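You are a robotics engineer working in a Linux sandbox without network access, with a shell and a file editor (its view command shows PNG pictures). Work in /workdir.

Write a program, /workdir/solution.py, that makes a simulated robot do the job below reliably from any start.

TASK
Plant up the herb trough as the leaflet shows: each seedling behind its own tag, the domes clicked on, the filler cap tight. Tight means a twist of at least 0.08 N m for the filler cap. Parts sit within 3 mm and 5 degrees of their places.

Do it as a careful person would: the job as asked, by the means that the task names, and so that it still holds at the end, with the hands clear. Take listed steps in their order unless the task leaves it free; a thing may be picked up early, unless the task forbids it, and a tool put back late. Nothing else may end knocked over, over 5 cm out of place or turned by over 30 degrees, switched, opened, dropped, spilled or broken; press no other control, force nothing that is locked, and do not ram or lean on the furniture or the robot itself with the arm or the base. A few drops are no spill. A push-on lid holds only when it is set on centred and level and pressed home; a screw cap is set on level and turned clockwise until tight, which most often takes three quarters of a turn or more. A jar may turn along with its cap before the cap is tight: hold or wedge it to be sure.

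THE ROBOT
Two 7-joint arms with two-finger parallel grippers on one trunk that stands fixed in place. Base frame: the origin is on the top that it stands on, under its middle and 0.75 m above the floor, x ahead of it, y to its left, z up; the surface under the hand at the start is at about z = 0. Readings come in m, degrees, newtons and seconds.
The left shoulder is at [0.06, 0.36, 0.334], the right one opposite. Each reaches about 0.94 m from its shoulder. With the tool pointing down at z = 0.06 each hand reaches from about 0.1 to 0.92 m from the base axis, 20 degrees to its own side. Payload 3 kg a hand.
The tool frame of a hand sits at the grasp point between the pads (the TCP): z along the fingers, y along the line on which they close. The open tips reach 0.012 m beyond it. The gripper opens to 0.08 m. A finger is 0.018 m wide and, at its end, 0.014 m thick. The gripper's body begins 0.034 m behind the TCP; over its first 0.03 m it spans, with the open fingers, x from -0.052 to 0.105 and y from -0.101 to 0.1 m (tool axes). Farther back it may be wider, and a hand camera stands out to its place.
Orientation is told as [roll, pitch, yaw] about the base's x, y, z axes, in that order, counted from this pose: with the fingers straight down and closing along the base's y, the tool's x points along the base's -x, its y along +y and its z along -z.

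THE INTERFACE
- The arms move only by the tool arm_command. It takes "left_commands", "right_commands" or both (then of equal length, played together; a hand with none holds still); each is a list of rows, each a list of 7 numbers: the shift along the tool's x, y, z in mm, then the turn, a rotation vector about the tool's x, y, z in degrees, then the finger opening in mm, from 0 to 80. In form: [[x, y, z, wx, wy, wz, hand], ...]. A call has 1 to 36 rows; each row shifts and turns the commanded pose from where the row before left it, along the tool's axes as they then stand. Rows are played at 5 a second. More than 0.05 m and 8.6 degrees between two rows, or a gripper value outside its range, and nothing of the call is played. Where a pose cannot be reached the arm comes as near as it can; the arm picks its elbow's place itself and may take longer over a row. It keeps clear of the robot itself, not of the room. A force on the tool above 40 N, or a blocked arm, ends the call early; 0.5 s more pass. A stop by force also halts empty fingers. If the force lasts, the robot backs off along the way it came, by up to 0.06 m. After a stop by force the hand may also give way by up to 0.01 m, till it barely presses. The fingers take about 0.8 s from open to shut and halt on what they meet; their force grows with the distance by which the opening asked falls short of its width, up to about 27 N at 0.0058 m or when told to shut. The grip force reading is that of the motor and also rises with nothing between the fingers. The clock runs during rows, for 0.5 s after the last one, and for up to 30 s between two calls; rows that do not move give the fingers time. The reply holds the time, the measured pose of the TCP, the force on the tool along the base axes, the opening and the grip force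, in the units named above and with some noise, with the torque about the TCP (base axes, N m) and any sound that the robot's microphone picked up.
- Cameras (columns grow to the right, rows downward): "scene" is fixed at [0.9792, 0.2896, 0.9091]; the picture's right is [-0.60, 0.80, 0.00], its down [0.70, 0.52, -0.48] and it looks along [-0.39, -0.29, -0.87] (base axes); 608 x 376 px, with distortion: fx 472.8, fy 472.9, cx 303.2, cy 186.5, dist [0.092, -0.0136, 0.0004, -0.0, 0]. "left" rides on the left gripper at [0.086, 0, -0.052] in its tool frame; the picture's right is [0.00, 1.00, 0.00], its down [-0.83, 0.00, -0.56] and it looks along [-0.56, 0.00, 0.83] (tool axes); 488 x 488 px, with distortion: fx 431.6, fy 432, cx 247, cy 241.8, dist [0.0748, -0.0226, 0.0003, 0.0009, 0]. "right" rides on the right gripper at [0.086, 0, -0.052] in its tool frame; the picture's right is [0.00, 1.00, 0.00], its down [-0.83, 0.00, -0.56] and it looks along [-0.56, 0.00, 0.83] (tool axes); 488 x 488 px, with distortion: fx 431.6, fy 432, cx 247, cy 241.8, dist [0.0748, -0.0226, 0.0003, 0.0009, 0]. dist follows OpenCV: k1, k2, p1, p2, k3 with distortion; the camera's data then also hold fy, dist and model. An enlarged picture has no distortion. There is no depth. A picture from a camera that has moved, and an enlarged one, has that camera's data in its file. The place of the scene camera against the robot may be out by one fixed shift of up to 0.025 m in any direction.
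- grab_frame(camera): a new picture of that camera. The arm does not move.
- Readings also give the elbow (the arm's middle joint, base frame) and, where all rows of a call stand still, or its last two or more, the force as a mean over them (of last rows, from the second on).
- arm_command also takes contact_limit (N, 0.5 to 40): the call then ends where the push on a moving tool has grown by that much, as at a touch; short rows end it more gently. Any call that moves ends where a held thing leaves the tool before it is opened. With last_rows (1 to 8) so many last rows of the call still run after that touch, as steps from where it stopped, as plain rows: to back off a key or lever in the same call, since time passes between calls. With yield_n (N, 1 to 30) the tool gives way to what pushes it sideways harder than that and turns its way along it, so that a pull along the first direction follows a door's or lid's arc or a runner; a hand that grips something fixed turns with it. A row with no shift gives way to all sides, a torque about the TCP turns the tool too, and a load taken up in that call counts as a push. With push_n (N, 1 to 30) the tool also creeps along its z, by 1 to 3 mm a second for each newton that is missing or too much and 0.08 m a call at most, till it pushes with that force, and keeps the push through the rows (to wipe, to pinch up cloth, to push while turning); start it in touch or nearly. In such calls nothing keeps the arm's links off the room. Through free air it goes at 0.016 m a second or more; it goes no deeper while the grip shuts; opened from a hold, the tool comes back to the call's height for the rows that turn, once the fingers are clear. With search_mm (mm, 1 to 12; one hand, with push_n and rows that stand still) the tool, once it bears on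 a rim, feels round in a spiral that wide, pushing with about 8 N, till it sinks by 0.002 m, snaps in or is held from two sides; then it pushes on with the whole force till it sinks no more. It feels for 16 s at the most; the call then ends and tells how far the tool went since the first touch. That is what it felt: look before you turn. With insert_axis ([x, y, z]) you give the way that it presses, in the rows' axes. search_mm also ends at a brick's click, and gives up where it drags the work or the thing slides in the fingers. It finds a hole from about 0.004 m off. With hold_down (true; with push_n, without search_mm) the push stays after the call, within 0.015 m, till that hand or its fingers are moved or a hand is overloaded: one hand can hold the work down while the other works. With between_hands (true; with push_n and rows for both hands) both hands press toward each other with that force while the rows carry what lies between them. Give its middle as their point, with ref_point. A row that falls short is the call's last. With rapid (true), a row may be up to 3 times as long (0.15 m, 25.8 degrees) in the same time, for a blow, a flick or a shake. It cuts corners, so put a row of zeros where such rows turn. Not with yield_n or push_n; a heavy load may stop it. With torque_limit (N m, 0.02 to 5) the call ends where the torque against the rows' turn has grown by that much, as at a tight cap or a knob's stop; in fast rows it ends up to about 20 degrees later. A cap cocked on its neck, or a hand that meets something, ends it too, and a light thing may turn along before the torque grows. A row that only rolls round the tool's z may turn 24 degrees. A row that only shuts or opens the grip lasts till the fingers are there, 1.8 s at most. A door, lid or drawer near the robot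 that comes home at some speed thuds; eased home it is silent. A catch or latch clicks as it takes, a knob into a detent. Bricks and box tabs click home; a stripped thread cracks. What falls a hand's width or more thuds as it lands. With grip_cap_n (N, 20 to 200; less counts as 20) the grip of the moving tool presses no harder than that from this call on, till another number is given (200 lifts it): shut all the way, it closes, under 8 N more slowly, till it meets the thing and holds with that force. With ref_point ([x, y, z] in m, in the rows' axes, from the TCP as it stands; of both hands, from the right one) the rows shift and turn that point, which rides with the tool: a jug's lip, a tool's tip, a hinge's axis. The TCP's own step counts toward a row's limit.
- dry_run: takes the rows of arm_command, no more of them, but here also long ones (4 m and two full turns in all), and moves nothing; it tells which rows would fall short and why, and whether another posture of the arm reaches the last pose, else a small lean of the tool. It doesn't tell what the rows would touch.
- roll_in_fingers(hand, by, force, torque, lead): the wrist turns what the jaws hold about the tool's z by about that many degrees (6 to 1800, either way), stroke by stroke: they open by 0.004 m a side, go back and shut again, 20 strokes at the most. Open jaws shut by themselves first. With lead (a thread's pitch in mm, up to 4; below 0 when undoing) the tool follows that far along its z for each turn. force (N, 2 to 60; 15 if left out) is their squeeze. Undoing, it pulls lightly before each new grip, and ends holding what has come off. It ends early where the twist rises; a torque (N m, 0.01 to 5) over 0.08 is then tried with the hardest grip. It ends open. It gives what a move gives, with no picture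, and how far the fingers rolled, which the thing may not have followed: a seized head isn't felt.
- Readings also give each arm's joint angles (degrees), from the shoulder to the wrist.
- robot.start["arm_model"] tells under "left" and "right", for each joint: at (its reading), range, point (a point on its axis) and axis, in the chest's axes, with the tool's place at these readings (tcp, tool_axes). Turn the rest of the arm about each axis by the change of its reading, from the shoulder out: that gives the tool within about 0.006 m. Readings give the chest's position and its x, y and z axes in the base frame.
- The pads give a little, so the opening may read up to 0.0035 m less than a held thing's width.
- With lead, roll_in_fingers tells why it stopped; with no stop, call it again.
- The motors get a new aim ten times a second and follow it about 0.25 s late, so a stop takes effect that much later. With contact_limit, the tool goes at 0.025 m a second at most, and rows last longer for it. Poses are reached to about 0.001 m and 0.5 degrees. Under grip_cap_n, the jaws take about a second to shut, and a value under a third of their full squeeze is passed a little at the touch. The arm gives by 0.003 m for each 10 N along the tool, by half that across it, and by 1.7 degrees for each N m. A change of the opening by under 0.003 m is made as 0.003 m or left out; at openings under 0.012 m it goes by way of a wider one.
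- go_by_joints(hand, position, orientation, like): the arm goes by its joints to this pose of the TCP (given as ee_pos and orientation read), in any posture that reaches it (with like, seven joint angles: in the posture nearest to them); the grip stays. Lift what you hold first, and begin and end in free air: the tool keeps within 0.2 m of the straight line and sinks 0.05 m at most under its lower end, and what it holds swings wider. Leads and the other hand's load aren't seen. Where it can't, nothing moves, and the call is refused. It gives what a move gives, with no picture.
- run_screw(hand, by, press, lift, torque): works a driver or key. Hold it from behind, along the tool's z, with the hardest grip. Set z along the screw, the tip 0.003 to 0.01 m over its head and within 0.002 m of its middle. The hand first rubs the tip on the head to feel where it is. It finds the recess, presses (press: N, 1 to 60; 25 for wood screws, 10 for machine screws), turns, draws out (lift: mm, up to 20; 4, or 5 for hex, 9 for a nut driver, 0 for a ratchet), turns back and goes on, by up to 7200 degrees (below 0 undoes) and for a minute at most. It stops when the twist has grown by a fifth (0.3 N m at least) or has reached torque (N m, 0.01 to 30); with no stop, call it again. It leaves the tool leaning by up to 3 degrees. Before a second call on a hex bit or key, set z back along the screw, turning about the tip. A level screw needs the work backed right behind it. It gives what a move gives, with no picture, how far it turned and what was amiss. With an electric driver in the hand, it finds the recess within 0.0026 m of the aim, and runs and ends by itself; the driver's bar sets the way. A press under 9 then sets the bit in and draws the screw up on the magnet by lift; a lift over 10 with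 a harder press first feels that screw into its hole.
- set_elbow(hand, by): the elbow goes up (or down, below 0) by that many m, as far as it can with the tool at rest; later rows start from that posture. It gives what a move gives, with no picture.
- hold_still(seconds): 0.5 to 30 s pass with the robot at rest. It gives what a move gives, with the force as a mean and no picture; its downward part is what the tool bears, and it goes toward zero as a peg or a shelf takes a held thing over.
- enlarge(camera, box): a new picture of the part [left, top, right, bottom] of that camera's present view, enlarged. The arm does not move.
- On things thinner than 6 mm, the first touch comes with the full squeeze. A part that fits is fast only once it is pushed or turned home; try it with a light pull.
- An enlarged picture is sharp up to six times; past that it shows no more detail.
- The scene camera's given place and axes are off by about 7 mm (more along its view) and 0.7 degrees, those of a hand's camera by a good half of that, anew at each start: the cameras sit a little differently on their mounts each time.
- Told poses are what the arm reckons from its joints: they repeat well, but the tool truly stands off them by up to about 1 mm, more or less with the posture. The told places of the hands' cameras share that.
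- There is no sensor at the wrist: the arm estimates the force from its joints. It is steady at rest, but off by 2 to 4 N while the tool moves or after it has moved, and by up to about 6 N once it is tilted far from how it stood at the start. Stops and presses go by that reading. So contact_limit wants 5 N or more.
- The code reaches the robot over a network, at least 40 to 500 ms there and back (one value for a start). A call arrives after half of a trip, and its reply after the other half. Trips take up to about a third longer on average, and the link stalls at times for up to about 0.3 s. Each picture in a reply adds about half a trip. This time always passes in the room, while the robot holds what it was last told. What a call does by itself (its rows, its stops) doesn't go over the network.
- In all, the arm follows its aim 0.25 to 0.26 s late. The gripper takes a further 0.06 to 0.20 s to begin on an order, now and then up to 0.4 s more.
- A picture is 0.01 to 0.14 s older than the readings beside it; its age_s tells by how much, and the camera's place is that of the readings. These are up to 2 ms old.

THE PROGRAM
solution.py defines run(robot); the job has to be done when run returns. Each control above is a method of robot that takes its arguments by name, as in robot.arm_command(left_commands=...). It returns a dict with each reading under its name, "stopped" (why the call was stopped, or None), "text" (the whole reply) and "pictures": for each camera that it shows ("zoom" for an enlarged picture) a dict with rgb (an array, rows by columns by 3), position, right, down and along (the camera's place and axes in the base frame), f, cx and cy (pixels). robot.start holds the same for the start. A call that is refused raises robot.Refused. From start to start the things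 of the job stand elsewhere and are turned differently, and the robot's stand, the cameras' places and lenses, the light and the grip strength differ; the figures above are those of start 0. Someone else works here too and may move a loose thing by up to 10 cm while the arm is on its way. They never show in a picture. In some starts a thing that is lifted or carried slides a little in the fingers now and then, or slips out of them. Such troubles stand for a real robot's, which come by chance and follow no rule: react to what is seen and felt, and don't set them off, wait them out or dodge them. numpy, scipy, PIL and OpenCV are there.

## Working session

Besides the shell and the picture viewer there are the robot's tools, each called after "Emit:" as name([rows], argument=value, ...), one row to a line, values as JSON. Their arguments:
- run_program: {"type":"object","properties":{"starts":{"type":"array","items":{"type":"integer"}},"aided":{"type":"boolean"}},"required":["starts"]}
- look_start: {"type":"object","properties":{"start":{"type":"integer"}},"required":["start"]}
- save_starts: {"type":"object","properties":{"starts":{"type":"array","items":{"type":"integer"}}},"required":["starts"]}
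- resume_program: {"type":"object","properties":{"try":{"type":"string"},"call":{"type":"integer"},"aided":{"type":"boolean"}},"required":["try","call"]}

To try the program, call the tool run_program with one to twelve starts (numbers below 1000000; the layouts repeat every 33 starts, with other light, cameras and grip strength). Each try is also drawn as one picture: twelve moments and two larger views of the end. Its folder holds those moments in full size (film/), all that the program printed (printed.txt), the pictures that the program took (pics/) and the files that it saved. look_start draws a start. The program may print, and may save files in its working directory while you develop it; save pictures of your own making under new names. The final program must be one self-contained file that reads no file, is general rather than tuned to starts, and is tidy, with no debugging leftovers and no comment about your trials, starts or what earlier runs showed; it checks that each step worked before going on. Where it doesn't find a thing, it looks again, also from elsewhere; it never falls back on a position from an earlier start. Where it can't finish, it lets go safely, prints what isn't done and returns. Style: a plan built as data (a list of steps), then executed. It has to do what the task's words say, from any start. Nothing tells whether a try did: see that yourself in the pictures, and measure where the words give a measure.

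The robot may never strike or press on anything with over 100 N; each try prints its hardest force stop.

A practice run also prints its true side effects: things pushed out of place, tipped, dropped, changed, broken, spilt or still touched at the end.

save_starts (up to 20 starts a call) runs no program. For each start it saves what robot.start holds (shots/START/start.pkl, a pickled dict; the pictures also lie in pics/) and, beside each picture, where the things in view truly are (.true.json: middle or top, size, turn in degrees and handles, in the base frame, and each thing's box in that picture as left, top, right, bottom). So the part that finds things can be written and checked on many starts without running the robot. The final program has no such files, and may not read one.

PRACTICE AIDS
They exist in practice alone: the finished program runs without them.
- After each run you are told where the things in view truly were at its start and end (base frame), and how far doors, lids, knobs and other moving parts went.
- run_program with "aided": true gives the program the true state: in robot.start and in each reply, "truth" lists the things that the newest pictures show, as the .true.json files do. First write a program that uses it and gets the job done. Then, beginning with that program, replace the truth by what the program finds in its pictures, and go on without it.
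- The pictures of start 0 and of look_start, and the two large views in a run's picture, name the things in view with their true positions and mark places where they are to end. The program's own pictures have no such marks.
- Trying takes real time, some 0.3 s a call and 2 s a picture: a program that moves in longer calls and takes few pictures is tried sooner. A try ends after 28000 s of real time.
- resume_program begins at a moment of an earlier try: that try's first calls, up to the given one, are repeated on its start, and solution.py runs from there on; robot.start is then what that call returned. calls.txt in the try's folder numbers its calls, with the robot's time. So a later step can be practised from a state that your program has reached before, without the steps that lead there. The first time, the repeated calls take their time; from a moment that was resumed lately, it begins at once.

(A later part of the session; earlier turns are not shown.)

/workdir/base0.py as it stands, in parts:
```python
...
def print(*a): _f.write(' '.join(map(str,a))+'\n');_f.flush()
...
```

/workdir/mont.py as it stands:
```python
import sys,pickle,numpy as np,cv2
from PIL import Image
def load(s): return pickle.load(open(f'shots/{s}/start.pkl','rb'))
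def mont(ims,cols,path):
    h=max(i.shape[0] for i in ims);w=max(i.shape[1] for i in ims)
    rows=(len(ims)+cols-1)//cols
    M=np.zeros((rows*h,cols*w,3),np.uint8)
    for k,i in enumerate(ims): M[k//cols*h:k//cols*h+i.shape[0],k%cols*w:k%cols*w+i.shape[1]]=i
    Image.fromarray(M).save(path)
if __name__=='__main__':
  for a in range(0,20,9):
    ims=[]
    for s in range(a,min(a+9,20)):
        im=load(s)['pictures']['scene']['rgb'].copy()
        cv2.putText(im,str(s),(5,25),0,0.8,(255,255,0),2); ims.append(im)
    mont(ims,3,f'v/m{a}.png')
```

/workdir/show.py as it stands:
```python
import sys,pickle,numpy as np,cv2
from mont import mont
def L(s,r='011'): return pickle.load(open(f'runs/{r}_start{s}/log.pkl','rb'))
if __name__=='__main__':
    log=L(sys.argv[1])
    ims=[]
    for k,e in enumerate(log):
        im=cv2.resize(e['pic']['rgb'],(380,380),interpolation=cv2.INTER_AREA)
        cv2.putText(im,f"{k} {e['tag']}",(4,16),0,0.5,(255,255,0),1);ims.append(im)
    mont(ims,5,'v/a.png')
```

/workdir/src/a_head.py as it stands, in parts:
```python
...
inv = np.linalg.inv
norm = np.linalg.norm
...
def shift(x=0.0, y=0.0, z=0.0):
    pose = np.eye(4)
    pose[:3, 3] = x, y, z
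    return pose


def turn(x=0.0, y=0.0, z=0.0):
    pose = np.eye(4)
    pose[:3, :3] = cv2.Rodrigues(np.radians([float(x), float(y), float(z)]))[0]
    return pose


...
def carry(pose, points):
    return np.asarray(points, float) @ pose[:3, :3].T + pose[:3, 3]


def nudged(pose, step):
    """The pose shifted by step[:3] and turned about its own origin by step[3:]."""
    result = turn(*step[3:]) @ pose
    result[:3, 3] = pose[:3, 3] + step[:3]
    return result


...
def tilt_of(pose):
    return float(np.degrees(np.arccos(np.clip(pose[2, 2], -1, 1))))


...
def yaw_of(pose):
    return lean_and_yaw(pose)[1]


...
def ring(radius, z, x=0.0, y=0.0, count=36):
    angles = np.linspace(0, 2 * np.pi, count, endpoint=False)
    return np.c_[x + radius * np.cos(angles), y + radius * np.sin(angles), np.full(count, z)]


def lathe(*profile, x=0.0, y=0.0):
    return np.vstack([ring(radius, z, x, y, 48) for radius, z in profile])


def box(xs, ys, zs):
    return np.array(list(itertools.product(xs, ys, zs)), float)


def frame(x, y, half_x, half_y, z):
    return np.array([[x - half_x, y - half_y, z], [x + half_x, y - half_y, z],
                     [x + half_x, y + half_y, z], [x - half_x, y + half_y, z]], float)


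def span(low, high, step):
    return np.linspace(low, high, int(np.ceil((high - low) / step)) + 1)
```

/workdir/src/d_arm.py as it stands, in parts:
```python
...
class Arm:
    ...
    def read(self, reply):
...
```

View /workdir/v/a.png

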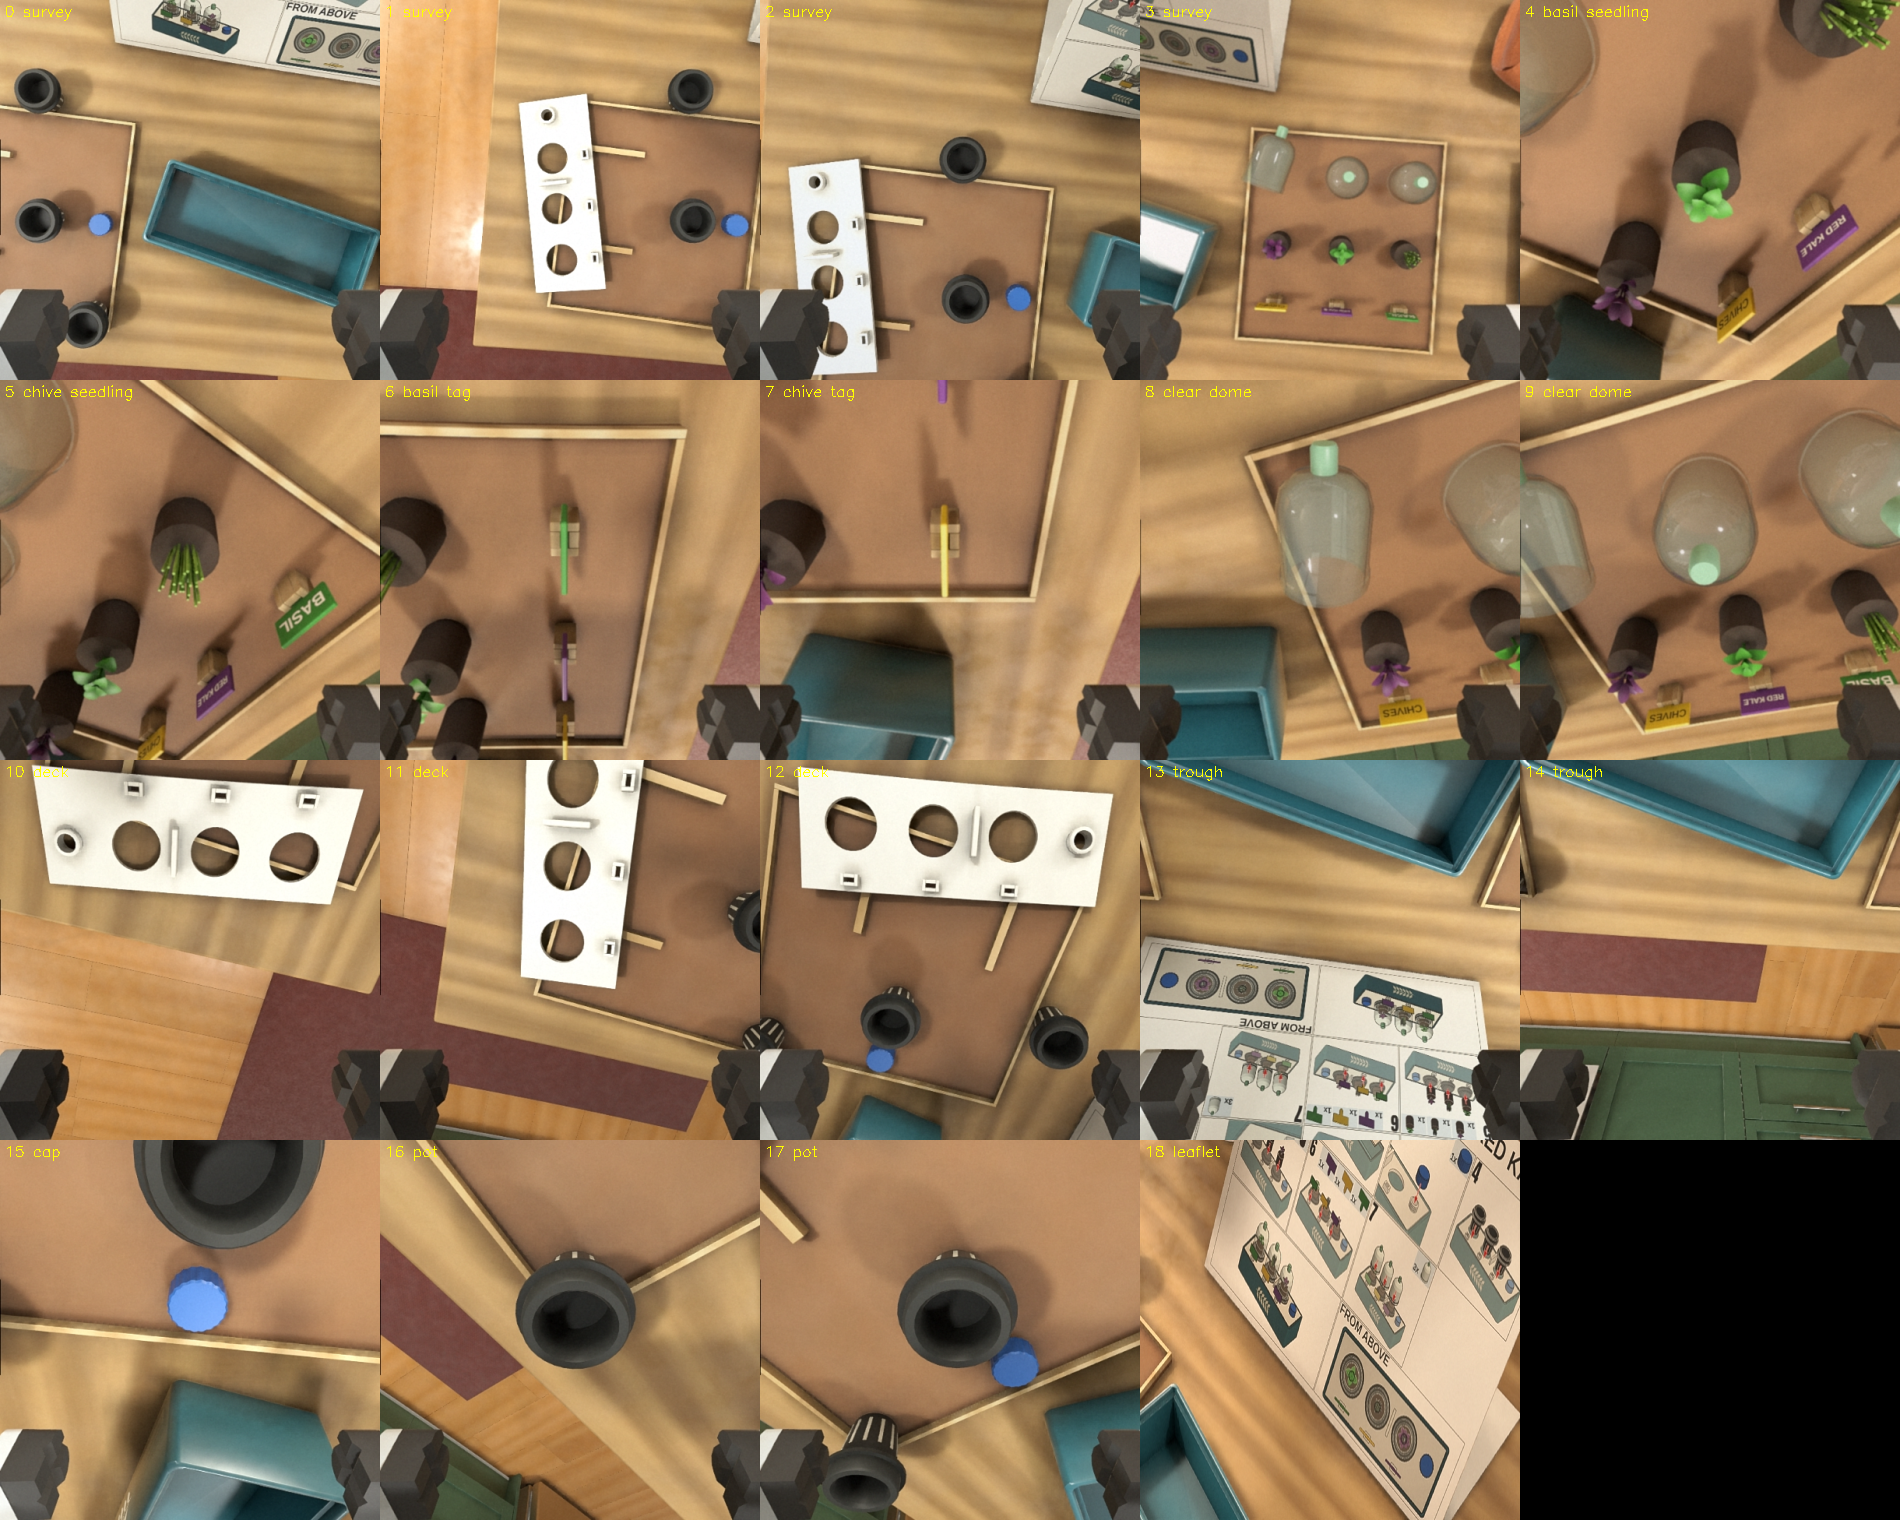

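View /workdir/v/b.png

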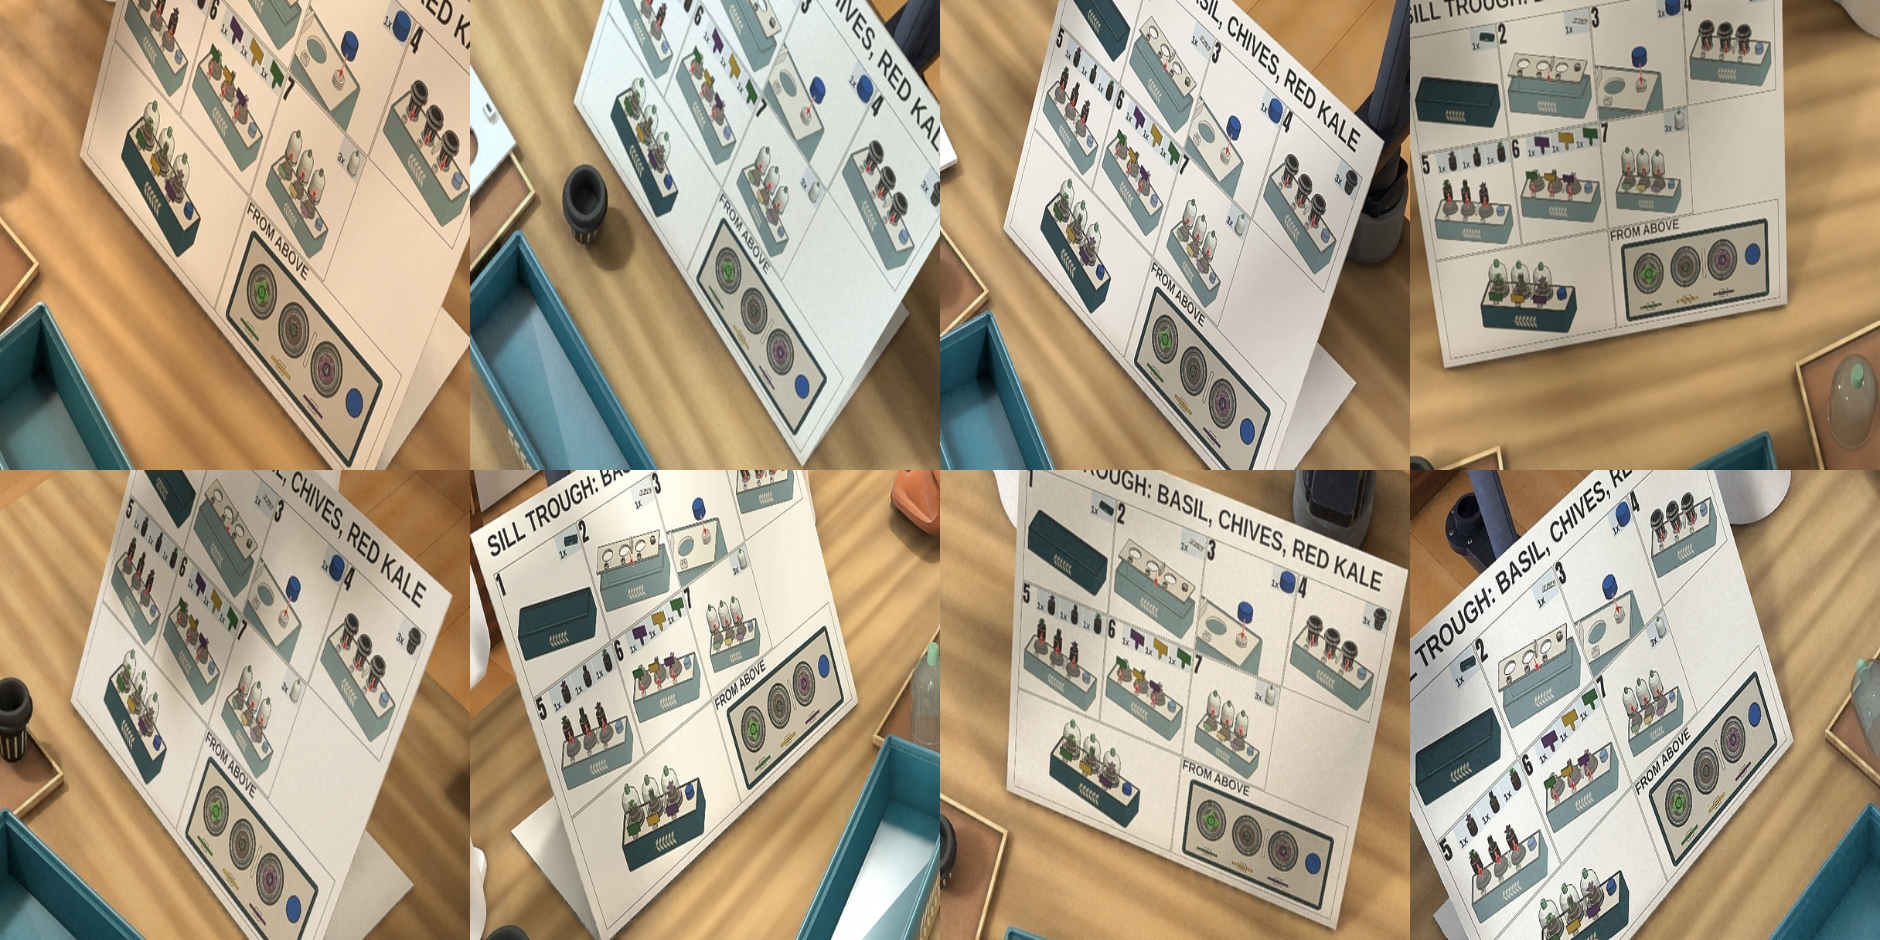

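```bash
cd /workdir && python - <<'E'
from show import *
ims=[]
for s in (2,5,9,13,21,22,28):
    l=L(s)
    ims+=[cv2.resize(l[k]['pic']['rgb'],(330,330),interpolation=cv2.INTER_AREA) for k in (1,0,3)]
mont(ims,6,'v/a.png')
E
cat meas.py | head -80; ls data pics | head -20; ls runs
```

```text
import numpy as np, cv2, pickle
from scipy.spatial.transform import Rotation as Rot
from scipy.ndimage import gaussian_filter1d
from scipy.optimize import least_squares
from mont import mont
class V:
    def __init__(s,p):
        s.p=p; s.img=p['rgb'].astype(np.float32); s.R=np.c_[p['right'],p['down'],p['along']]
        u,_,vt=np.linalg.svd(s.R); s.R=u@vt; s.t=np.array(p['position'])*1000
    def pose(s,d):
        return s.R@Rot.from_rotvec(np.radians(d[:3])).as_matrix(), s.t+s.R@d[3:6]
    def proj(s,P,d):
        R,t=s.pose(d); q=(P-t)@R; p=s.p
        x,y=q[:,0]/q[:,2],q[:,1]/q[:,2]
        if 'dist' in p:
            k1,k2,p1,p2,k3=p['dist']; r2=x*x+y*y; k=1+k1*r2+k2*r2*r2
            x,y=x*k+2*p1*x*y+p2*(r2+2*x*x),y*k+p1*(r2+2*y*y)+2*p2*x*y
        return np.c_[p['cx']+p['f']*x,p['cy']+p.get('fy',p['f'])*y]
def circ(c,r,n=40,a0=0,a1=360):
    a=np.radians(a0+(a1-a0)*(np.arange(n)+.5)/n)
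    return np.c_[c[0]+r*np.cos(a),c[1]+r*np.sin(a),np.full(n,c[2])],np.c_[-np.sin(a),np.cos(a),0*a]
def seg(a,b,n=10,m=.08):
    a=np.array(a,float);b=np.array(b,float);t=np.linspace(m,1-m,n)[:,None]
    return a+(b-a)*t,np.tile((b-a)/np.linalg.norm(b-a),(n,1))
def cat(L): return np.vstack([l[0] for l in L]),np.vstack([l[1] for l in L])
def search(v,uv,nr,L,pol=None):
    s=np.arange(-L-3,L+3.01,.5); tg=np.c_[-nr[:,1],nr[:,0]]
    pr=0
    for k in(-1.5,0,1.5):
        X=uv[:,None]+s[None,:,None]*nr[:,None]+k*tg[:,None]
        pr=pr+cv2.remap(v.img,X[...,0].astype('f4'),X[...,1].astype('f4'),cv2.INTER_CUBIC,borderMode=cv2.BORDER_REPLICATE)/3
    g=gaussian_filter1d(pr,2,axis=1,order=1)*2
    m=np.linalg.norm(g,axis=2)
    pk=(m>np.roll(m,1,1))&(m>=np.roll(m,-1,1))&(abs(s)<=L)
    sc=np.where(pk,m*np.exp(-.5*(s/L*1.3)**2),0); i=sc.argmax(1).clip(1,len(s)-2); r=np.arange(len(i))
    a,b,c=m[r,i-1],m[r,i],m[r,i+1]; o=s[i]+.25*(a-c)/np.minimum(a-2*b+c,-1e-6)
    H,W=v.img.shape[:2]
    ok=(sc.max(1)>2)&(uv[:,0]>L+3)&(uv[:,0]<W-L-4)&(uv[:,1]>L+3)&(uv[:,1]<H-L-4)
    return o,ok
def fit(views,model,par,free,Ls,prior={},out='v/a.png',cols=4):
    def cal(p): return np.array([p.get('c%d'%i,0) for i in range(6)])
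    for L in Ls:
        obs=[]
        for k,v in enumerate(views):
            P,T=model(par,k,v.pose(cal(par))[1]); uv=v.proj(P,cal(par)); t=v.proj(P+T*.1,cal(par))-uv
            t/=np.linalg.norm(t,axis=1)[:,None]; nr=np.c_[t[:,1],-t[:,0]]
            px=v.p['f']/np.linalg.norm(P.mean(0)-v.t)
            o,ok=search(v,uv,nr,max(2,L*px)); obs.append((uv+o[:,None]*nr,nr,ok,px))
        cams=[v.pose(cal(par))[1] for v in views]
        def res(x):
            p=dict(par);p.update(zip(free,x));r=[]
            for k,v in enumerate(views):
                q,nr,ok,px=obs[k]
                r.append((((v.proj(model(p,k,cams[k])[0],cal(p))-q)*nr).sum(1)/px)[ok])
            r=np.concatenate(r); sc=max(L/5,.05); r=np.sign(r)*np.sqrt(np.log1p((r/sc)**2))
            return np.r_[r,[(p[n]-m)/s for n,(m,s) in prior.items()]]
        S=least_squares(res,[par[n] for n in free],max_nfev=15); par=dict(par);par.update(zip(free,S.x))
    ims=[]
    for k,v in enumerate(views):
        im=v.p['rgb'].copy(); uv=v.proj(model(par,k,cams[k])[0],cal(par)); q,nr,ok,px=obs[k]
        e=abs(((uv-q)*nr).sum(1))/px
        print(k,ok.sum(),'med mm',np.round(np.median(e[ok]),3) if ok.any() else None,end='; ')
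        for a,o,ee in zip(uv,ok,e):
            if abs(a).max()<2000: cv2.circle(im,tuple(int(round(x*8)) for x in a),8,(0,255,0) if o and ee<.2 else (255,0,0),-1,cv2.LINE_AA,3)
        ims.append(im)
    print();print({k:round(float(v),2) for k,v in par.items()}); mont(ims,cols,out)
    return par
def place(p,P,T,pre=''):
    R=Rot.from_euler('xyz',[p.get(pre+'rx',0),p.get(pre+'ry',0),p.get(pre+'yaw',0)],degrees=True).as_matrix()
    return P@R.T+[p[pre+'x'],p[pre+'y'],p[pre+'z']],T@R.T
def rect(cx,cy,a,b,z,n=8,m=.1):
    c=[(cx-a,cy-b,z),(cx+a,cy-b,z),(cx+a,cy+b,z),(cx-a,cy+b,z)]
    return [seg(c[i],c[(i+1)%4],n,m) for i in range(4)]
def cone(r0,z0,r1,z1,c,n=6):
    # silhouette generators of a cone about z, camera c in the local frame
    k=(r1-r0)/(z1-z0); d=np.hypot(c[0],c[1]); q=(r0+k*(c[2]-z0))/d
    if abs(q)>=1: q=np.sign(q)*.999
    a0=np.arctan2(c[1],c[0]); da=np.arccos(q); E=[]
    for a in(a0+da,a0-da):
        u=np.array([np.cos(a),np.sin(a),0]); E.append(seg(u*r0+[0,0,z0],u*r1+[0,0,z1],n,.12))
data:

pics:
002_start1
004_start13
005_start3
006_start3
007_start3
008_start3
009_start3
010_start3
011_start0
011_start13
011_start2
011_start21
011_start22
011_start28
011_start5
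011_start9
```

View /workdir/v/a.png

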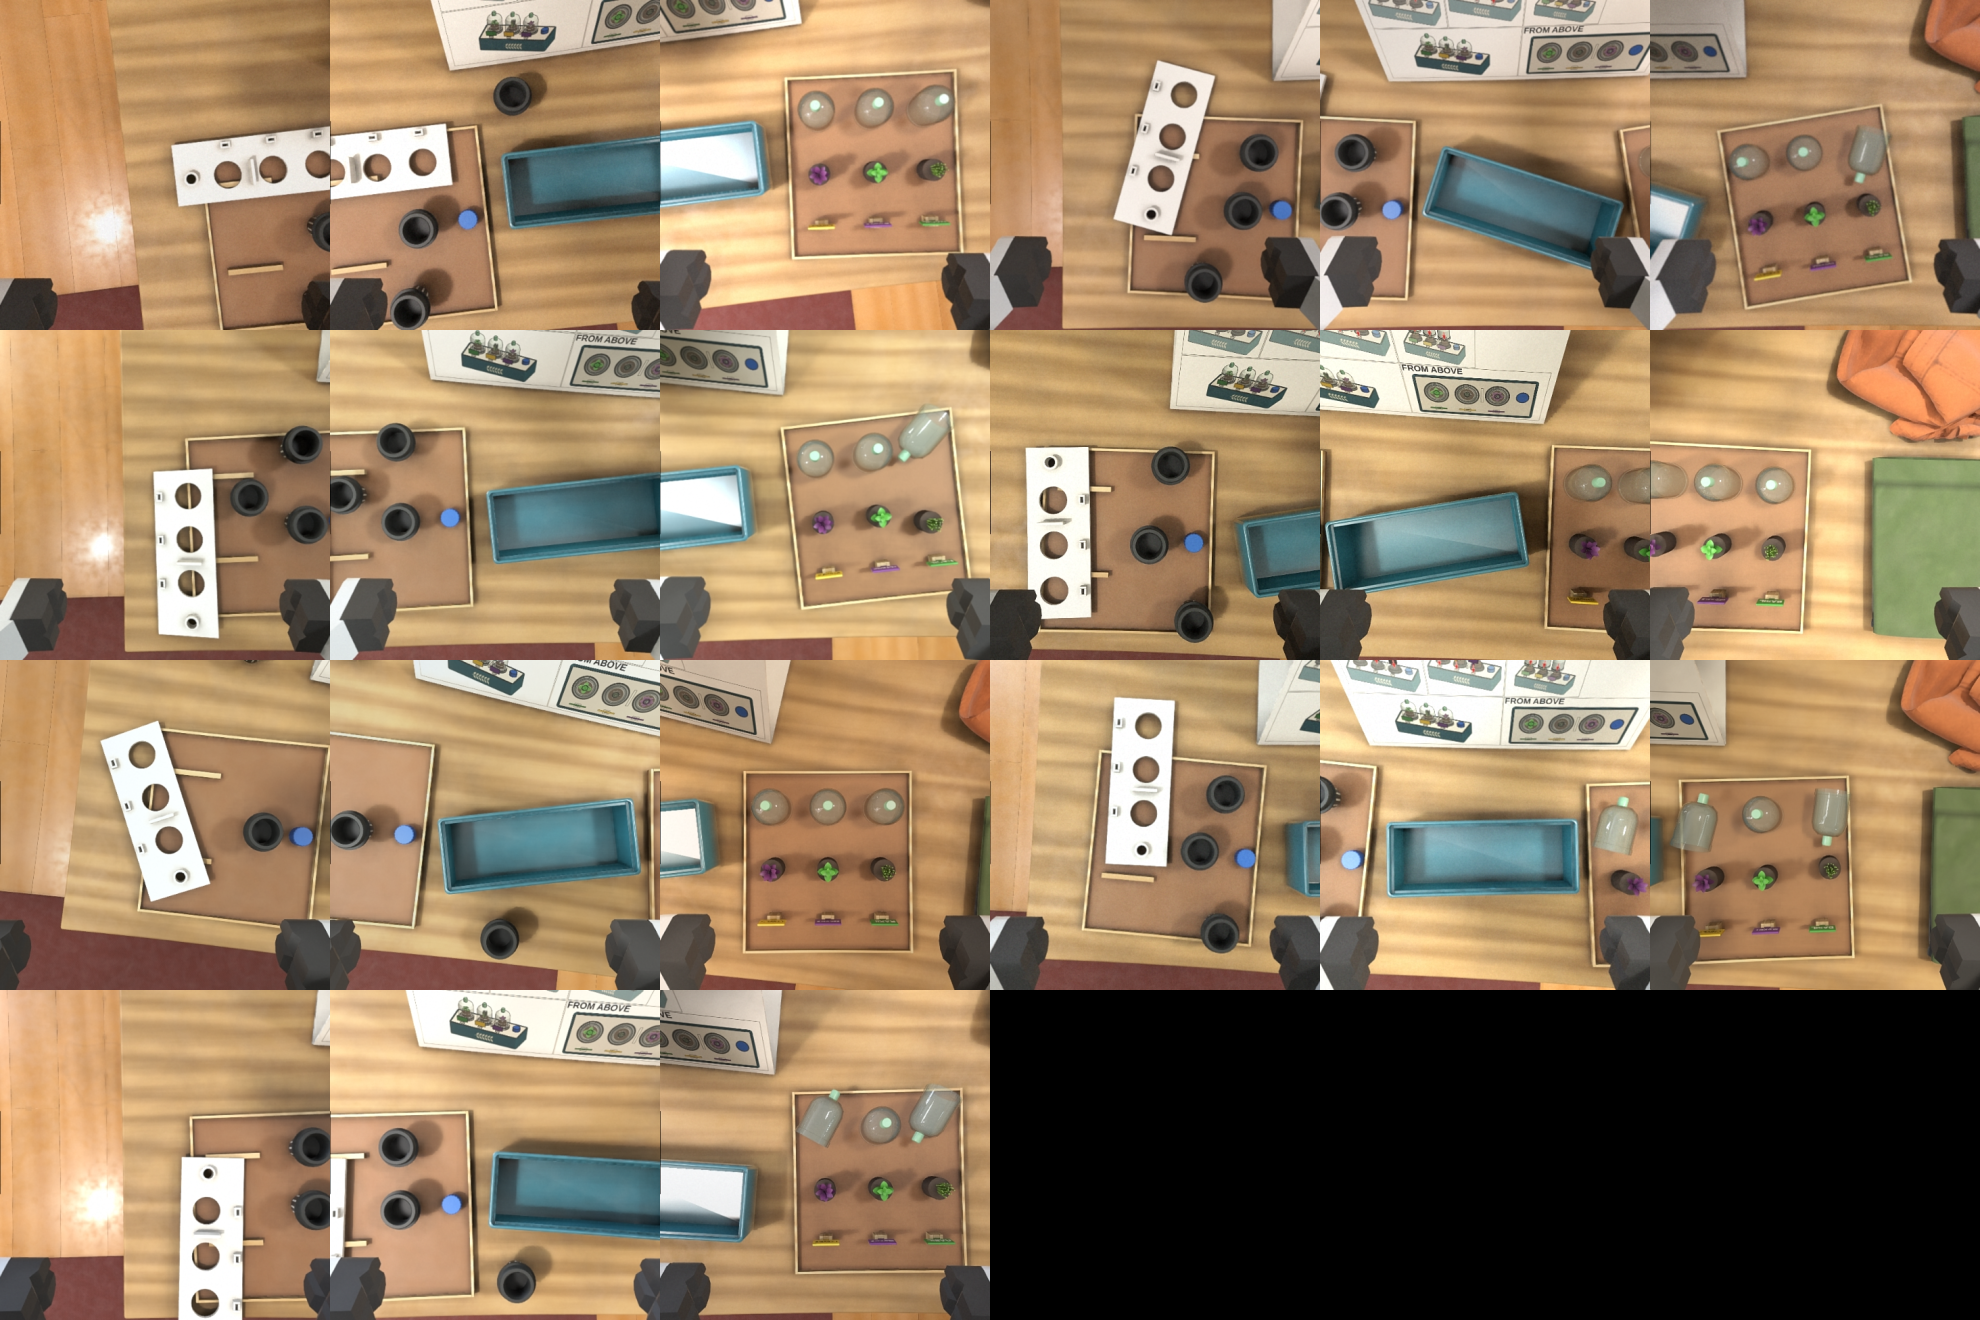

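```bash
cd /workdir && cat > src/b_shapes.py <<'E'

# ---------------------------------------------------------------- shapes

# A tint weighs log red, green and blue so that it drops by about 1 across a thing's outline.
WHITE = np.array([0.6, 0.3, 0.6])
DARK = np.array([-0.6, -0.4, -0.2])
PEAT = np.array([-1.0, -0.3, 0.0])
TEAL = np.array([-1.2, 0.4, 0.8])
BLUE = np.array([-1.0, -0.3, 1.3])
GLASS = np.array([-5.0, 3.0, 2.0])
MINT = np.array([-1.5, 3.0, 0.0])
GREEN = np.array([-1.5, 2.0, -0.5])
YELLOW = np.array([0.0, 2.0, -1.6])
PURPLE = np.array([0.0, -2.0, 1.7])


class Solid:
    """A convex piece of a thing; with a tint, its silhouette is looked for in pictures."""

    def __init__(self, points, tint=None):
        hull = ConvexHull(points)
        self.points, self.tint = points[hull.vertices], tint
        self.faces = np.unique(hull.equations.round(4), axis=0)
        self.triangles = points[hull.simplices]

    def entry(self, eye, points, margin):
        """Where each sight line enters, in mm beyond its point; infinite where it misses."""
        lines = points - eye
        rate = lines @ self.faces[:, :3].T + 1e-9
        share = (margin - self.faces[:, :3] @ eye - self.faces[:, 3]) / rate
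        enter = np.where(rate < 0, share, 0).max(axis=1)
        leave = np.where(rate > 0, share, np.inf).min(axis=1)
        return np.where(enter < leave, (enter - 1) * norm(lines, axis=1), np.inf)

    def skin(self, spacing=4.0):
        """Points spread over the surface."""
        found = []
        for a, b, c in self.triangles:
            shares = span(0, 1, spacing / max(norm(b - a), norm(c - a)))
            u, v = (grid.ravel() for grid in np.meshgrid(shares, shares))
            found.append((a + np.outer(u, b - a) + np.outer(v, c - a))[u + v < 1.001])
        found = np.vstack(found)
        return found[np.unique((found / spacing).round(), axis=0, return_index=True)[1]]


@dataclass(eq=False)
class Shape:
    """The form and look of one kind of thing, about its own origin with z up."""
    solids: list
    marks: list = field(default_factory=list)  # flat outlines, each with the tint inside it

    def __post_init__(self):
        self.corners = np.vstack([solid.points for solid in self.solids])
        self.middle = (self.corners.min(axis=0) + self.corners.max(axis=0)) / 2
        self.radius = norm(self.corners - self.middle, axis=1).max()


HOLES = {"basil": -90.0, "chive": -20.0, "red kale": 50.0}
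HOLE_Y, SOCKET_Y, NECK_X = 8.0, -38.0, 108.0

TROUGH = Shape([Solid(np.vstack([box((-136, 136), (-52, 52), (0, 62)),
                                 box((-138, 138), (-52, 52), (2, 60)),
                                 box((-136, 136), (-54, 54), (2, 60))]), TEAL)])
LEAFLET = Shape([Solid(np.vstack([frame(0, 0, 210, 96, 0), frame(0, 0, 210, 2, 265)]), WHITE)])
DECK = Shape(
    [Solid(box((-132, 132), (-48, 48), (-4, 0))), Solid(box((12.5, 17.5), (-12, 28), (0, 18))),
     Solid(lathe((11, 0), (11, 10.2), x=NECK_X, y=HOLE_Y)),
     *(Solid(box((x - 7.5, x + 7.5), (-43, -33), (0, 8))) for x in HOLES.values())],
    [(frame(0, 0, 132, 48, 0), WHITE), (ring(7.85, 10.2, NECK_X, HOLE_Y), -WHITE),
     *((ring(21.6, 0, x, HOLE_Y), -WHITE) for x in HOLES.values()),
     *((frame(x, SOCKET_Y, 4.5, 2, 8), -WHITE) for x in HOLES.values())])
CAP = Shape([Solid(lathe((14.6, 0), (14.6, 16)), BLUE)])
POT = Shape([Solid(lathe((28.5, 38.5), (28.5, 42.2)), DARK),
             Solid(lathe((24.8, 42.2), (23.8, 53)), DARK),
             Solid(lathe((16.5, 0), (20.2, 38.5)), DARK)],
            [(ring(19.6, 53), 3 * DARK)])
SEEDLING = Shape([Solid(lathe((13.5, 0), (16.5, 6), (16.5, 37)), PEAT),
                  Solid(lathe((6, 37), (13, 50), (12, 63)))])
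DOME = Shape([Solid(lathe((7, 69), (7, 82), (6, 83)), MINT),
              Solid(lathe((27.4, 8), (27.4, 50), (22, 62), (9, 69)), GLASS),
              Solid(lathe((28.7, 0), (28.7, 8)), GLASS)])


def tag_shape(tint):
    return Shape([Solid(box((-20, 20), (-1.5, 1.5), (24, 38)), tint),
                  Solid(box((-4, 4), (-1.5, 1.5), (0, 24)), tint)])

TAGS = {"basil": tag_shape(GREEN), "chive": tag_shape(YELLOW), "red kale": tag_shape(PURPLE)}
E
cat > src/c_vision.py <<'E'

# ---------------------------------------------------------------- pictures

def camera_pose(picture):
    pose = shift(*(1000 * np.asarray(picture["position"])))
    axes = np.column_stack([picture["right"], picture["down"], picture["along"]])
    pose[:3, :3] = Rotation.from_matrix(axes).as_matrix()
    return pose


def sampled(image, pixels):
    """The image's values at a table of pixel positions."""
    return cv2.remap(image, pixels.astype(np.float32), None, cv2.INTER_LINEAR,
                     borderMode=cv2.BORDER_REPLICATE)


class View:
    """One picture of a hand camera."""

    def __init__(self, picture, trim, fingers):
        self.picture, self.fingers = picture, fingers
        self.rgb = picture["rgb"].astype(np.float32) + 12
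        self.log = np.log(self.rgb)
        self.told = camera_pose(picture)
        self.pose = self.told @ trim
        self.eye = self.pose[:3, 3]
        self.slopes = {}

    def project(self, points, camera=None):
        local = carry(inv(self.pose if camera is None else camera), points)
        x, y = np.clip(local[:, :2] / np.maximum(local[:, 2:], 1.0), -9, 9).T
        lens = self.picture
        k1, k2, p1, p2, k3 = lens.get("dist", np.zeros(5))
        r2 = np.minimum(x * x + y * y, 1.0)
        bulge = 1 + r2 * (k1 + r2 * (k2 + r2 * k3)) + 2 * p1 * y + 2 * p2 * x
        return np.c_[lens["cx"] + lens["f"] * (x * bulge + p2 * r2),
                     lens["cy"] + lens.get("fy", lens["f"]) * (y * bulge + p1 * r2)]

    def scale(self, point):
        """Pixels for each mm at that point."""
        return self.picture["f"] / max(carry(inv(self.pose), point)[2], 60.0)

    def shows(self, points, others=()):
        """Which points lie in the picture, hidden neither by the fingers nor by other things."""
        pixels = self.project(points)
        free = ((pixels > 4) & (pixels < np.array(self.rgb.shape[1::-1]) - 5)).all(axis=1)
        for finger in self.fingers:
            free &= finger.entry(self.eye, points, 0.0) > 0
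        for other in others:
            back = inv(other.pose)
            eye, local = carry(back, self.eye), carry(back, points)
            lines = (local - eye) / norm(local - eye, axis=1, keepdims=True)
            near = norm(np.cross(lines, other.shape.middle - eye), axis=1) < other.shape.radius
            for solid in other.shape.solids if near.any() else ():
                free[near] &= solid.entry(eye, local[near], 1.5) > -5
        return free

    def slope(self, blur):
        """Steps of the log colours across columns and rows, at that blur."""
        if blur not in self.slopes:
            soft = cv2.GaussianBlur(self.log, (0, 0), blur) * 2.5 * np.hypot(blur, 1)
            self.slopes[blur] = [np.gradient(soft, axis=a).astype(np.float32) for a in (1, 0)]
        return self.slopes[blur]


class Outline:
    """Points along the edges that a shape at some pose should show in a view."""

    def __init__(self, view, shape, pose, others):
        self.view, self.scale = view, view.scale(carry(pose, shape.middle))
        loops = [(*mark, None) for mark in shape.marks]
        for solid in shape.solids:
            if solid.tint is not None:
                pixels = view.project(carry(pose, solid.points)).astype(np.float32)
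                rim = cv2.convexHull(pixels, returnPoints=False).ravel()
                loops.append((solid.points[rim], solid.tint, solid))
        spacing = np.clip(shape.radius * self.scale / 22, 2.0, 7.0)
        parts = [self.along(shape, pose, spacing, *loop) for loop in loops]
        points, normals, tints = (np.vstack(column) for column in zip(*parts))
        shown = view.shows(carry(pose, points), others)
        self.seen = float(shown.sum() / max(len(shown), 1))
        self.points, self.normals, self.tints = points[shown], normals[shown], tints[shown]
        self.pixels = view.project(carry(pose, self.points))
        self.found, self.contrast = self.pixels, np.zeros(len(self.points))

    def along(self, shape, pose, spacing, loop, tint, owner):
        """Points, outward normals and tints along one closed loop, less those the shape hides."""
        pixels = self.view.project(carry(pose, loop))
        sides, edges = np.roll(pixels, -1, axis=0) - pixels, np.roll(loop, -1, axis=0) - loop
        lengths = np.minimum(norm(sides, axis=1), 2 * self.scale * norm(edges, axis=1)) + 1e-6
        stations = np.arange(spacing / 2, lengths.sum(), spacing)
        index, share = np.divmod(np.interp(stations, np.r_[0, lengths.cumsum()],
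                                           np.arange(len(loop) + 1)), 1)
        index = index.astype(int)
        points = loop[index] + share[:, None] * edges[index]
        ahead = (self.view.project(carry(pose, points + 1e-3 * edges[index]))
                 - self.view.project(carry(pose, points)))
        sense = np.sign(np.sum(pixels[:, 0] * sides[:, 1] - pixels[:, 1] * sides[:, 0]))
        normals = sense * ahead[:, ::-1] * (1, -1) / (norm(ahead, axis=1, keepdims=True) + 1e-12)
        eye, free = carry(inv(pose), self.view.eye), np.ones(len(points), bool)
        for solid in shape.solids:
            if solid is not owner:
                entry = solid.entry(eye, points, -0.2)
                free &= np.isinf(entry) if owner and solid.tint is tint else entry > 0
        return points[free], normals[free], np.tile(tint, (free.sum(), 1))

    def slide(self, reach):
        """Matches the outline as a whole, at its best shift within that many mm."""
        blur = int(np.ceil(reach * self.scale / 9))
        steps = np.arange(-9, 10) * reach * self.scale / 9
        shifts = np.array([s for s in itertools.product(steps, steps) if norm(s) <= steps[-1]])
        drops = 0
        for slope, normal in zip(self.view.slope(blur), self.normals.T):
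            values = sampled(slope, self.pixels[:, None] + shifts)
            drops = drops - np.einsum("nsc,nc->ns", values, self.tints * normal[:, None])
        merits = np.tanh(2 * drops).clip(-0.3, None).mean(axis=0)
        self.found = self.pixels + shifts[merits.argmax()]
        self.contrast = np.ones(len(self.points))
        return float(merits.max())

    def snap(self, reach):
        """Matches each point to the best edge within that many mm across the outline."""
        reach = max(2.0, reach * self.scale)
        across = np.arange(-2 * int(reach + 4), 2 * int(reach + 4) + 1) / 2
        grid = self.pixels[:, None] + across[:, None] * self.normals[:, None]
        sideways = (self.normals[:, ::-1] * (1, -1))[:, None]
        colours = sum(sampled(self.view.rgb, grid + k * sideways) for k in (-1, 0, 1))
        slopes = gaussian_filter1d(colours, 2, axis=1, order=1) / colours.mean(1, keepdims=True)
        drops = -7 * np.einsum("nsc,nc->ns", slopes, self.tints)
        before, here, after = drops[:, :-2], drops[:, 1:-1], drops[:, 2:]
        across = across[1:-1]
        peaks = (here > before) & (here >= after) & (here > 0) & (abs(across) <= reach)
        merits = peaks * np.tanh(2 * here) * np.exp(-(across / reach) ** 2)
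        best = np.arange(len(here)), merits.argmax(axis=1)
        bend = np.minimum(before - 2 * here + after, -1e-6)
        offsets = np.where(peaks, across + (before - after) / bend / 4, 0)[best]
        self.found = self.pixels + offsets[:, None] * self.normals
        self.contrast = (peaks * here)[best]

    def misses(self, pose, camera=None):
        """How far each point lies from its match, in mm."""
        pixels = self.view.project(carry(pose, self.points), camera)
        return np.sum((pixels - self.found) * self.normals, axis=1) / self.scale

    def weights(self, misses, reach):
        """Weak and stray matches count less, and one outline counts like a dozen measurements."""
        trust = np.clip(self.contrast / 0.4, 0, 1) ** 2
        trust = trust / (1 + (misses / max(reach / 3, 0.6 / self.scale)) ** 2)
        return np.sqrt(trust * 12 / max(len(trust), 60)) / (0.1 + 0.15 / self.scale)

    def agreement(self, pose, camera=None):
        """The share of the points that lie on a clear edge."""
        close = abs(self.misses(pose, camera)) < 0.4 + 0.7 / self.scale
        return float(np.sum(close * np.clip(self.contrast / 0.2 - 0.6, 0, 1)) / max(len(close), 12))


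def leeway(position, angle, axes=None):
    """Weighs a pose's change: how far it may be off along and about each axis (or all alike)."""
    sigmas = np.r_[np.broadcast_to(position, 3), np.broadcast_to(angle, 3)]
    return np.kron(np.eye(2), np.eye(3) if axes is None else axes[:3, :3].T) / sigmas[:, None]


def descend(misses, weights, prior, start, rounds=4):
    """Robust Gauss-Newton steps on misses(x), with x drawn toward zero by the prior."""
    x = np.array(start, float)
    for _ in range(rounds):
        now = misses(x)
        rates = np.column_stack([(misses(x + 0.01 * e) - now) / 0.01 for e in np.eye(len(x))])
        w = weights(now)
        x -= np.linalg.lstsq(np.vstack([rates * w[:, None], prior]), np.r_[now * w, prior @ x],
                             rcond=None)[0]
    return x


@dataclass
class Sighting:
    pose: np.ndarray
    outline: Outline
    score: float = 0.0


def fit(view, shape, guess, prior, others=(), reach=0.0):
    """The pose near the guess at which the shape's edges lie best on those in the picture."""
    x, pose = np.zeros(6), guess
    for match, span_mm in [(Outline.slide, reach)] * bool(reach) + [
            (Outline.snap, mm) for mm in (3.0, 2.0, 1.2, 0.8)]:
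        outline = Outline(view, shape, pose, others)
        if len(outline.points) < 8:
            return Sighting(guess, outline)
        match(outline, span_mm)
        loose = 9 * span_mm if match is Outline.slide else span_mm
        x = descend(lambda step: outline.misses(nudged(guess, step)),
                    lambda misses: outline.weights(misses, loose), prior, x, 3)
        pose = nudged(guess, x)
    return Sighting(pose, outline, outline.agreement(pose))
E
cat > t_lib.py <<'E'
import pickle,time,types
exec(''.join(open('src/'+f).read() for f in ('a_head.py','b_shapes.py','c_vision.py')))
from mont import mont
np.set_printoptions(precision=2,suppress=True,linewidth=170)
def L(s,r='011'): return pickle.load(open(f'runs/{r}_start{s}/log.pkl','rb'))
SS=(0,2,5,9,13,21,22,28)
def fingers(pose,width,m):
    out=[]
    for s in(-1,1):
        y=width/2
        pts=np.vstack([box((-9-m,9+m),(y-m,y+14+m),(12+m,)),box((-12-m,12+m),(y-m,y+25+m),(-22,-34))])*(1,s,1)
        out.append(Solid(carry(pose,pts)))
    return out
def view_of(e,trim=None): return View(e['pic'],np.eye(4) if trim is None else trim,fingers(e['pose'],e['width'],8 if trim is None else 1.5))
def shape_of(n):
    if 'leaflet' in n: return None
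    for k,s in (('trough',TROUGH),('deck',DECK),('cap',CAP),('wick',POT),('seedling',SEEDLING),('dome',DOME)):
        if k in n: return s
    if 'tag' in n: return TAGS[n[:-4]]
def true_pose(t):
    s=shape_of(t['name']);c=np.array(t['centre'])*1000
    return shift(*c)@turn(z=t['yaw'])@shift(*-s.middle)
def draw(im,sg,k=1):
    o=sg.outline
    if not len(o.points): return
    uv=o.view.project(carry(sg.pose,o.points));ok=(abs(o.misses(sg.pose))<.4+.7/o.scale)&(o.contrast>.2)
    for a,g in zip(uv,ok): cv2.circle(im,tuple(int(round(((x+.5)*k-.5)*8)) for x in a),7,(0,255,0) if g else (255,0,0),-1,cv2.LINE_AA,3)
E
cat > t1.py <<'E'
from t_lib import *
trims={}
for s in SS:
    log=L(s);S=[]
    t=[t for e in log[:4] for t in e['truth'] if t['name']=='pot deck'][0]
    t0=time.time()
    for e in log:
        if e['tag']=='deck':
            v=view_of(e);sg=fit(v,DECK,true_pose(t),leeway(15,8),reach=22);sg=fit(v,DECK,sg.pose,leeway(15,8));S.append(sg)
    g=S[0].pose
    def misses(x): return np.concatenate([q.outline.misses(nudged(g,x[:6]),q.outline.view.told@nudged(np.eye(4),x[6:])) for q in S])
    cuts=np.cumsum([len(q.outline.points) for q in S])[:-1]
    x=np.zeros(12)
    for reach in(100,3,1):
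        x=descend(misses,lambda m:np.concatenate([q.outline.weights(mm,reach) for q,mm in zip(S,np.split(m,cuts))]),np.diag(1/np.array([30]*6+[4]*3+[.5]*3)),x)
    P=nudged(g,x[:6]);trims[s]=nudged(np.eye(4),x[6:])
    print(s,[round(q.score,2) for q in S],[round(q.outline.agreement(P,q.outline.view.told@trims[s]),2) for q in S],x[6:],'err',carry(P,DECK.middle)-np.array(t['centre'])*1000,round(yaw_of(P)-t['yaw'],1),round(tilt_of(P),1),t['tilt'],'med',np.median(abs(misses(x))).round(2),round(time.time()-t0,1))
pickle.dump(trims,open('data/trims.pkl','wb'))
E
python t1.py
```

```text
0 [0.99, 0.99, 1.0] [0.99, 0.99, 1.0] [-1.56  0.52  0.47 -0.03 -0.03  0.07] err [-0.14 -0.43 -0.47] -0.2 9.0 9 med 0.06 0.2
2 [1.0, 1.0, 0.99] [1.0, 1.0, 0.99] [-2.64 -2.63 -1.83  0.37 -0.35 -0.05] err [-0.4   0.04  9.11] -0.2 1.7 2 med 0.08 0.2
5 [1.0, 1.0, 1.0] [1.0, 1.0, 1.0] [ 1.29  1.34  1.03  0.11 -0.06 -0.03] err [ 0.3   0.05 -9.88] -0.4 1.8 2 med 0.11 0.2
9 [1.0, 0.99, 1.0] [1.0, 0.99, 1.0] [-1.15 -2.42 -0.88  0.03 -0.07 -0.01] err [ 0.93 -0.39 -6.12] -0.0 11.7 12 med 0.08 0.2
13 [1.0, 1.0, 1.0] [1.0, 1.0, 1.0] [ 2.38  0.43 -0.56  0.13 -0.24 -0.13] err [-1.15  0.48  2.6 ] 0.4 0.1 0 med 0.09 0.2
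21 [1.0, 1.0, 1.0] [1.0, 1.0, 1.0] [ 4.94  2.13  0.38 -0.11  0.13 -0.02] err [-0.24 -0.21  6.44] -0.2 4.9 5 med 0.06 0.2
22 [1.0, 1.0, 1.0] [1.0, 1.0, 1.0] [-0.51 -2.12 -0.99  0.33  0.37  0.12] err [ 0.41  0.04 -2.57] -0.1 2.0 2 med 0.09 0.2
28 [1.0, 0.99, 0.99] [1.0, 0.99, 0.99] [-2.41  2.1  -0.35  0.05 -0.16 -0.03] err [-0.13 -0.28  9.34] -0.4 0.0 0 med 0.08 0.2
```

```bash
cd /workdir && python - <<'E'
from t_lib import *
for r in('007','008','009','010'):
    l=L(3,r);print(r,[(k,e[0],e[1][0]) for k,e in enumerate(l)])
E
```

```text
007 [(0, 'deck hover', 'r'), (1, 'deck grip', 'r'), (2, 'deck lift', 'r'), (3, 'deck over', 'r'), (4, 'deck near', 'r'), (5, 'deck in', 'r'), (6, 'deck done', 'r'), (7, 'cap hover', 'r'), (8, 'cap lift', 'r'), (9, 'cap over', 'r'), (10, 'cap near', 'r'), (11, 'cap on', 'r'), (12, 'cap done', 'r'), (13, '', 's')]
008 [(0, 'pot hover', 'r'), (1, 'pot over', 'r'), (2, 'pot in', 'r'), (3, 'pot hover', 'r'), (4, 'pot over', 'r'), (5, 'pot in', 'r'), (6, 'pot hover', 'r'), (7, 'pot over', 'r'), (8, 'pot in', 'r'), (9, 'pots', 'r'), (10, 'seed hover', 'l'), (11, 'seed over', 'l'), (12, 'seed in', 'l'), (13, 'seed hover', 'l'), (14, 'seed over', 'l'), (15, 'seed in', 'l'), (16, 'seed hover', 'l'), (17, 'seed over', 'l'), (18, 'seed in', 'l'), (19, 'seeds', 'l'), (20, '', 's')]
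009 [(0, 'tag hover', 'l'), (1, 'tag over', 'l'), (2, 'tag near', 'l'), (3, 'tag in', 'l'), (4, 'tags', 'l'), (5, 'tag hover', 'l'), (6, 'tag over', 'l'), (7, 'tag near', 'l'), (8, 'tag in', 'l'), (9, 'tags', 'l'), (10, 'tag hover', 'l'), (11, 'tag over', 'l'), (12, 'tag near', 'l'), (13, 'tag in', 'l'), (14, 'tags', 'l'), (15, 'dome hover', 'l'), (16, 'dome over', 'l'), (17, 'dome near', 'l'), (18, 'dome on', 'l'), (19, 'domes', 'l'), (20, 'dome hover', 'l'), (21, 'dome over', 'l'), (22, 'dome near', 'l'), (23, 'dome on', 'l'), (24, 'domes', 'l')]
010 [(0, 'tag over', 'l'), (1, 'tag in', 'l'), (2, 'tags', 'l'), (3, 'tag over', 'l'), (4, 'tag in', 'l'), (5, 'tags', 'l'), (6, 'dome over', 'l'), (7, 'dome near', 'l'), (8, 'dome on', 'l'), (9, 'domes', 'l'), (10, 'dome over', 'l'), (11, 'dome near', 'l'), (12, 'dome on', 'l'), (13, 'domes', 'l')]
```

```bash
cd /workdir && python - <<'E'
from t_lib import *
sel=[('007',3),('007',9),('007',10),('008',1),('008',11),('009',1),('009',2),('010',6)]
mont([cv2.resize(L(3,r)[k][2]['rgb'],(488,488)) for r,k in sel],4,'v/a.png')
E
```

```text
(no output)
```

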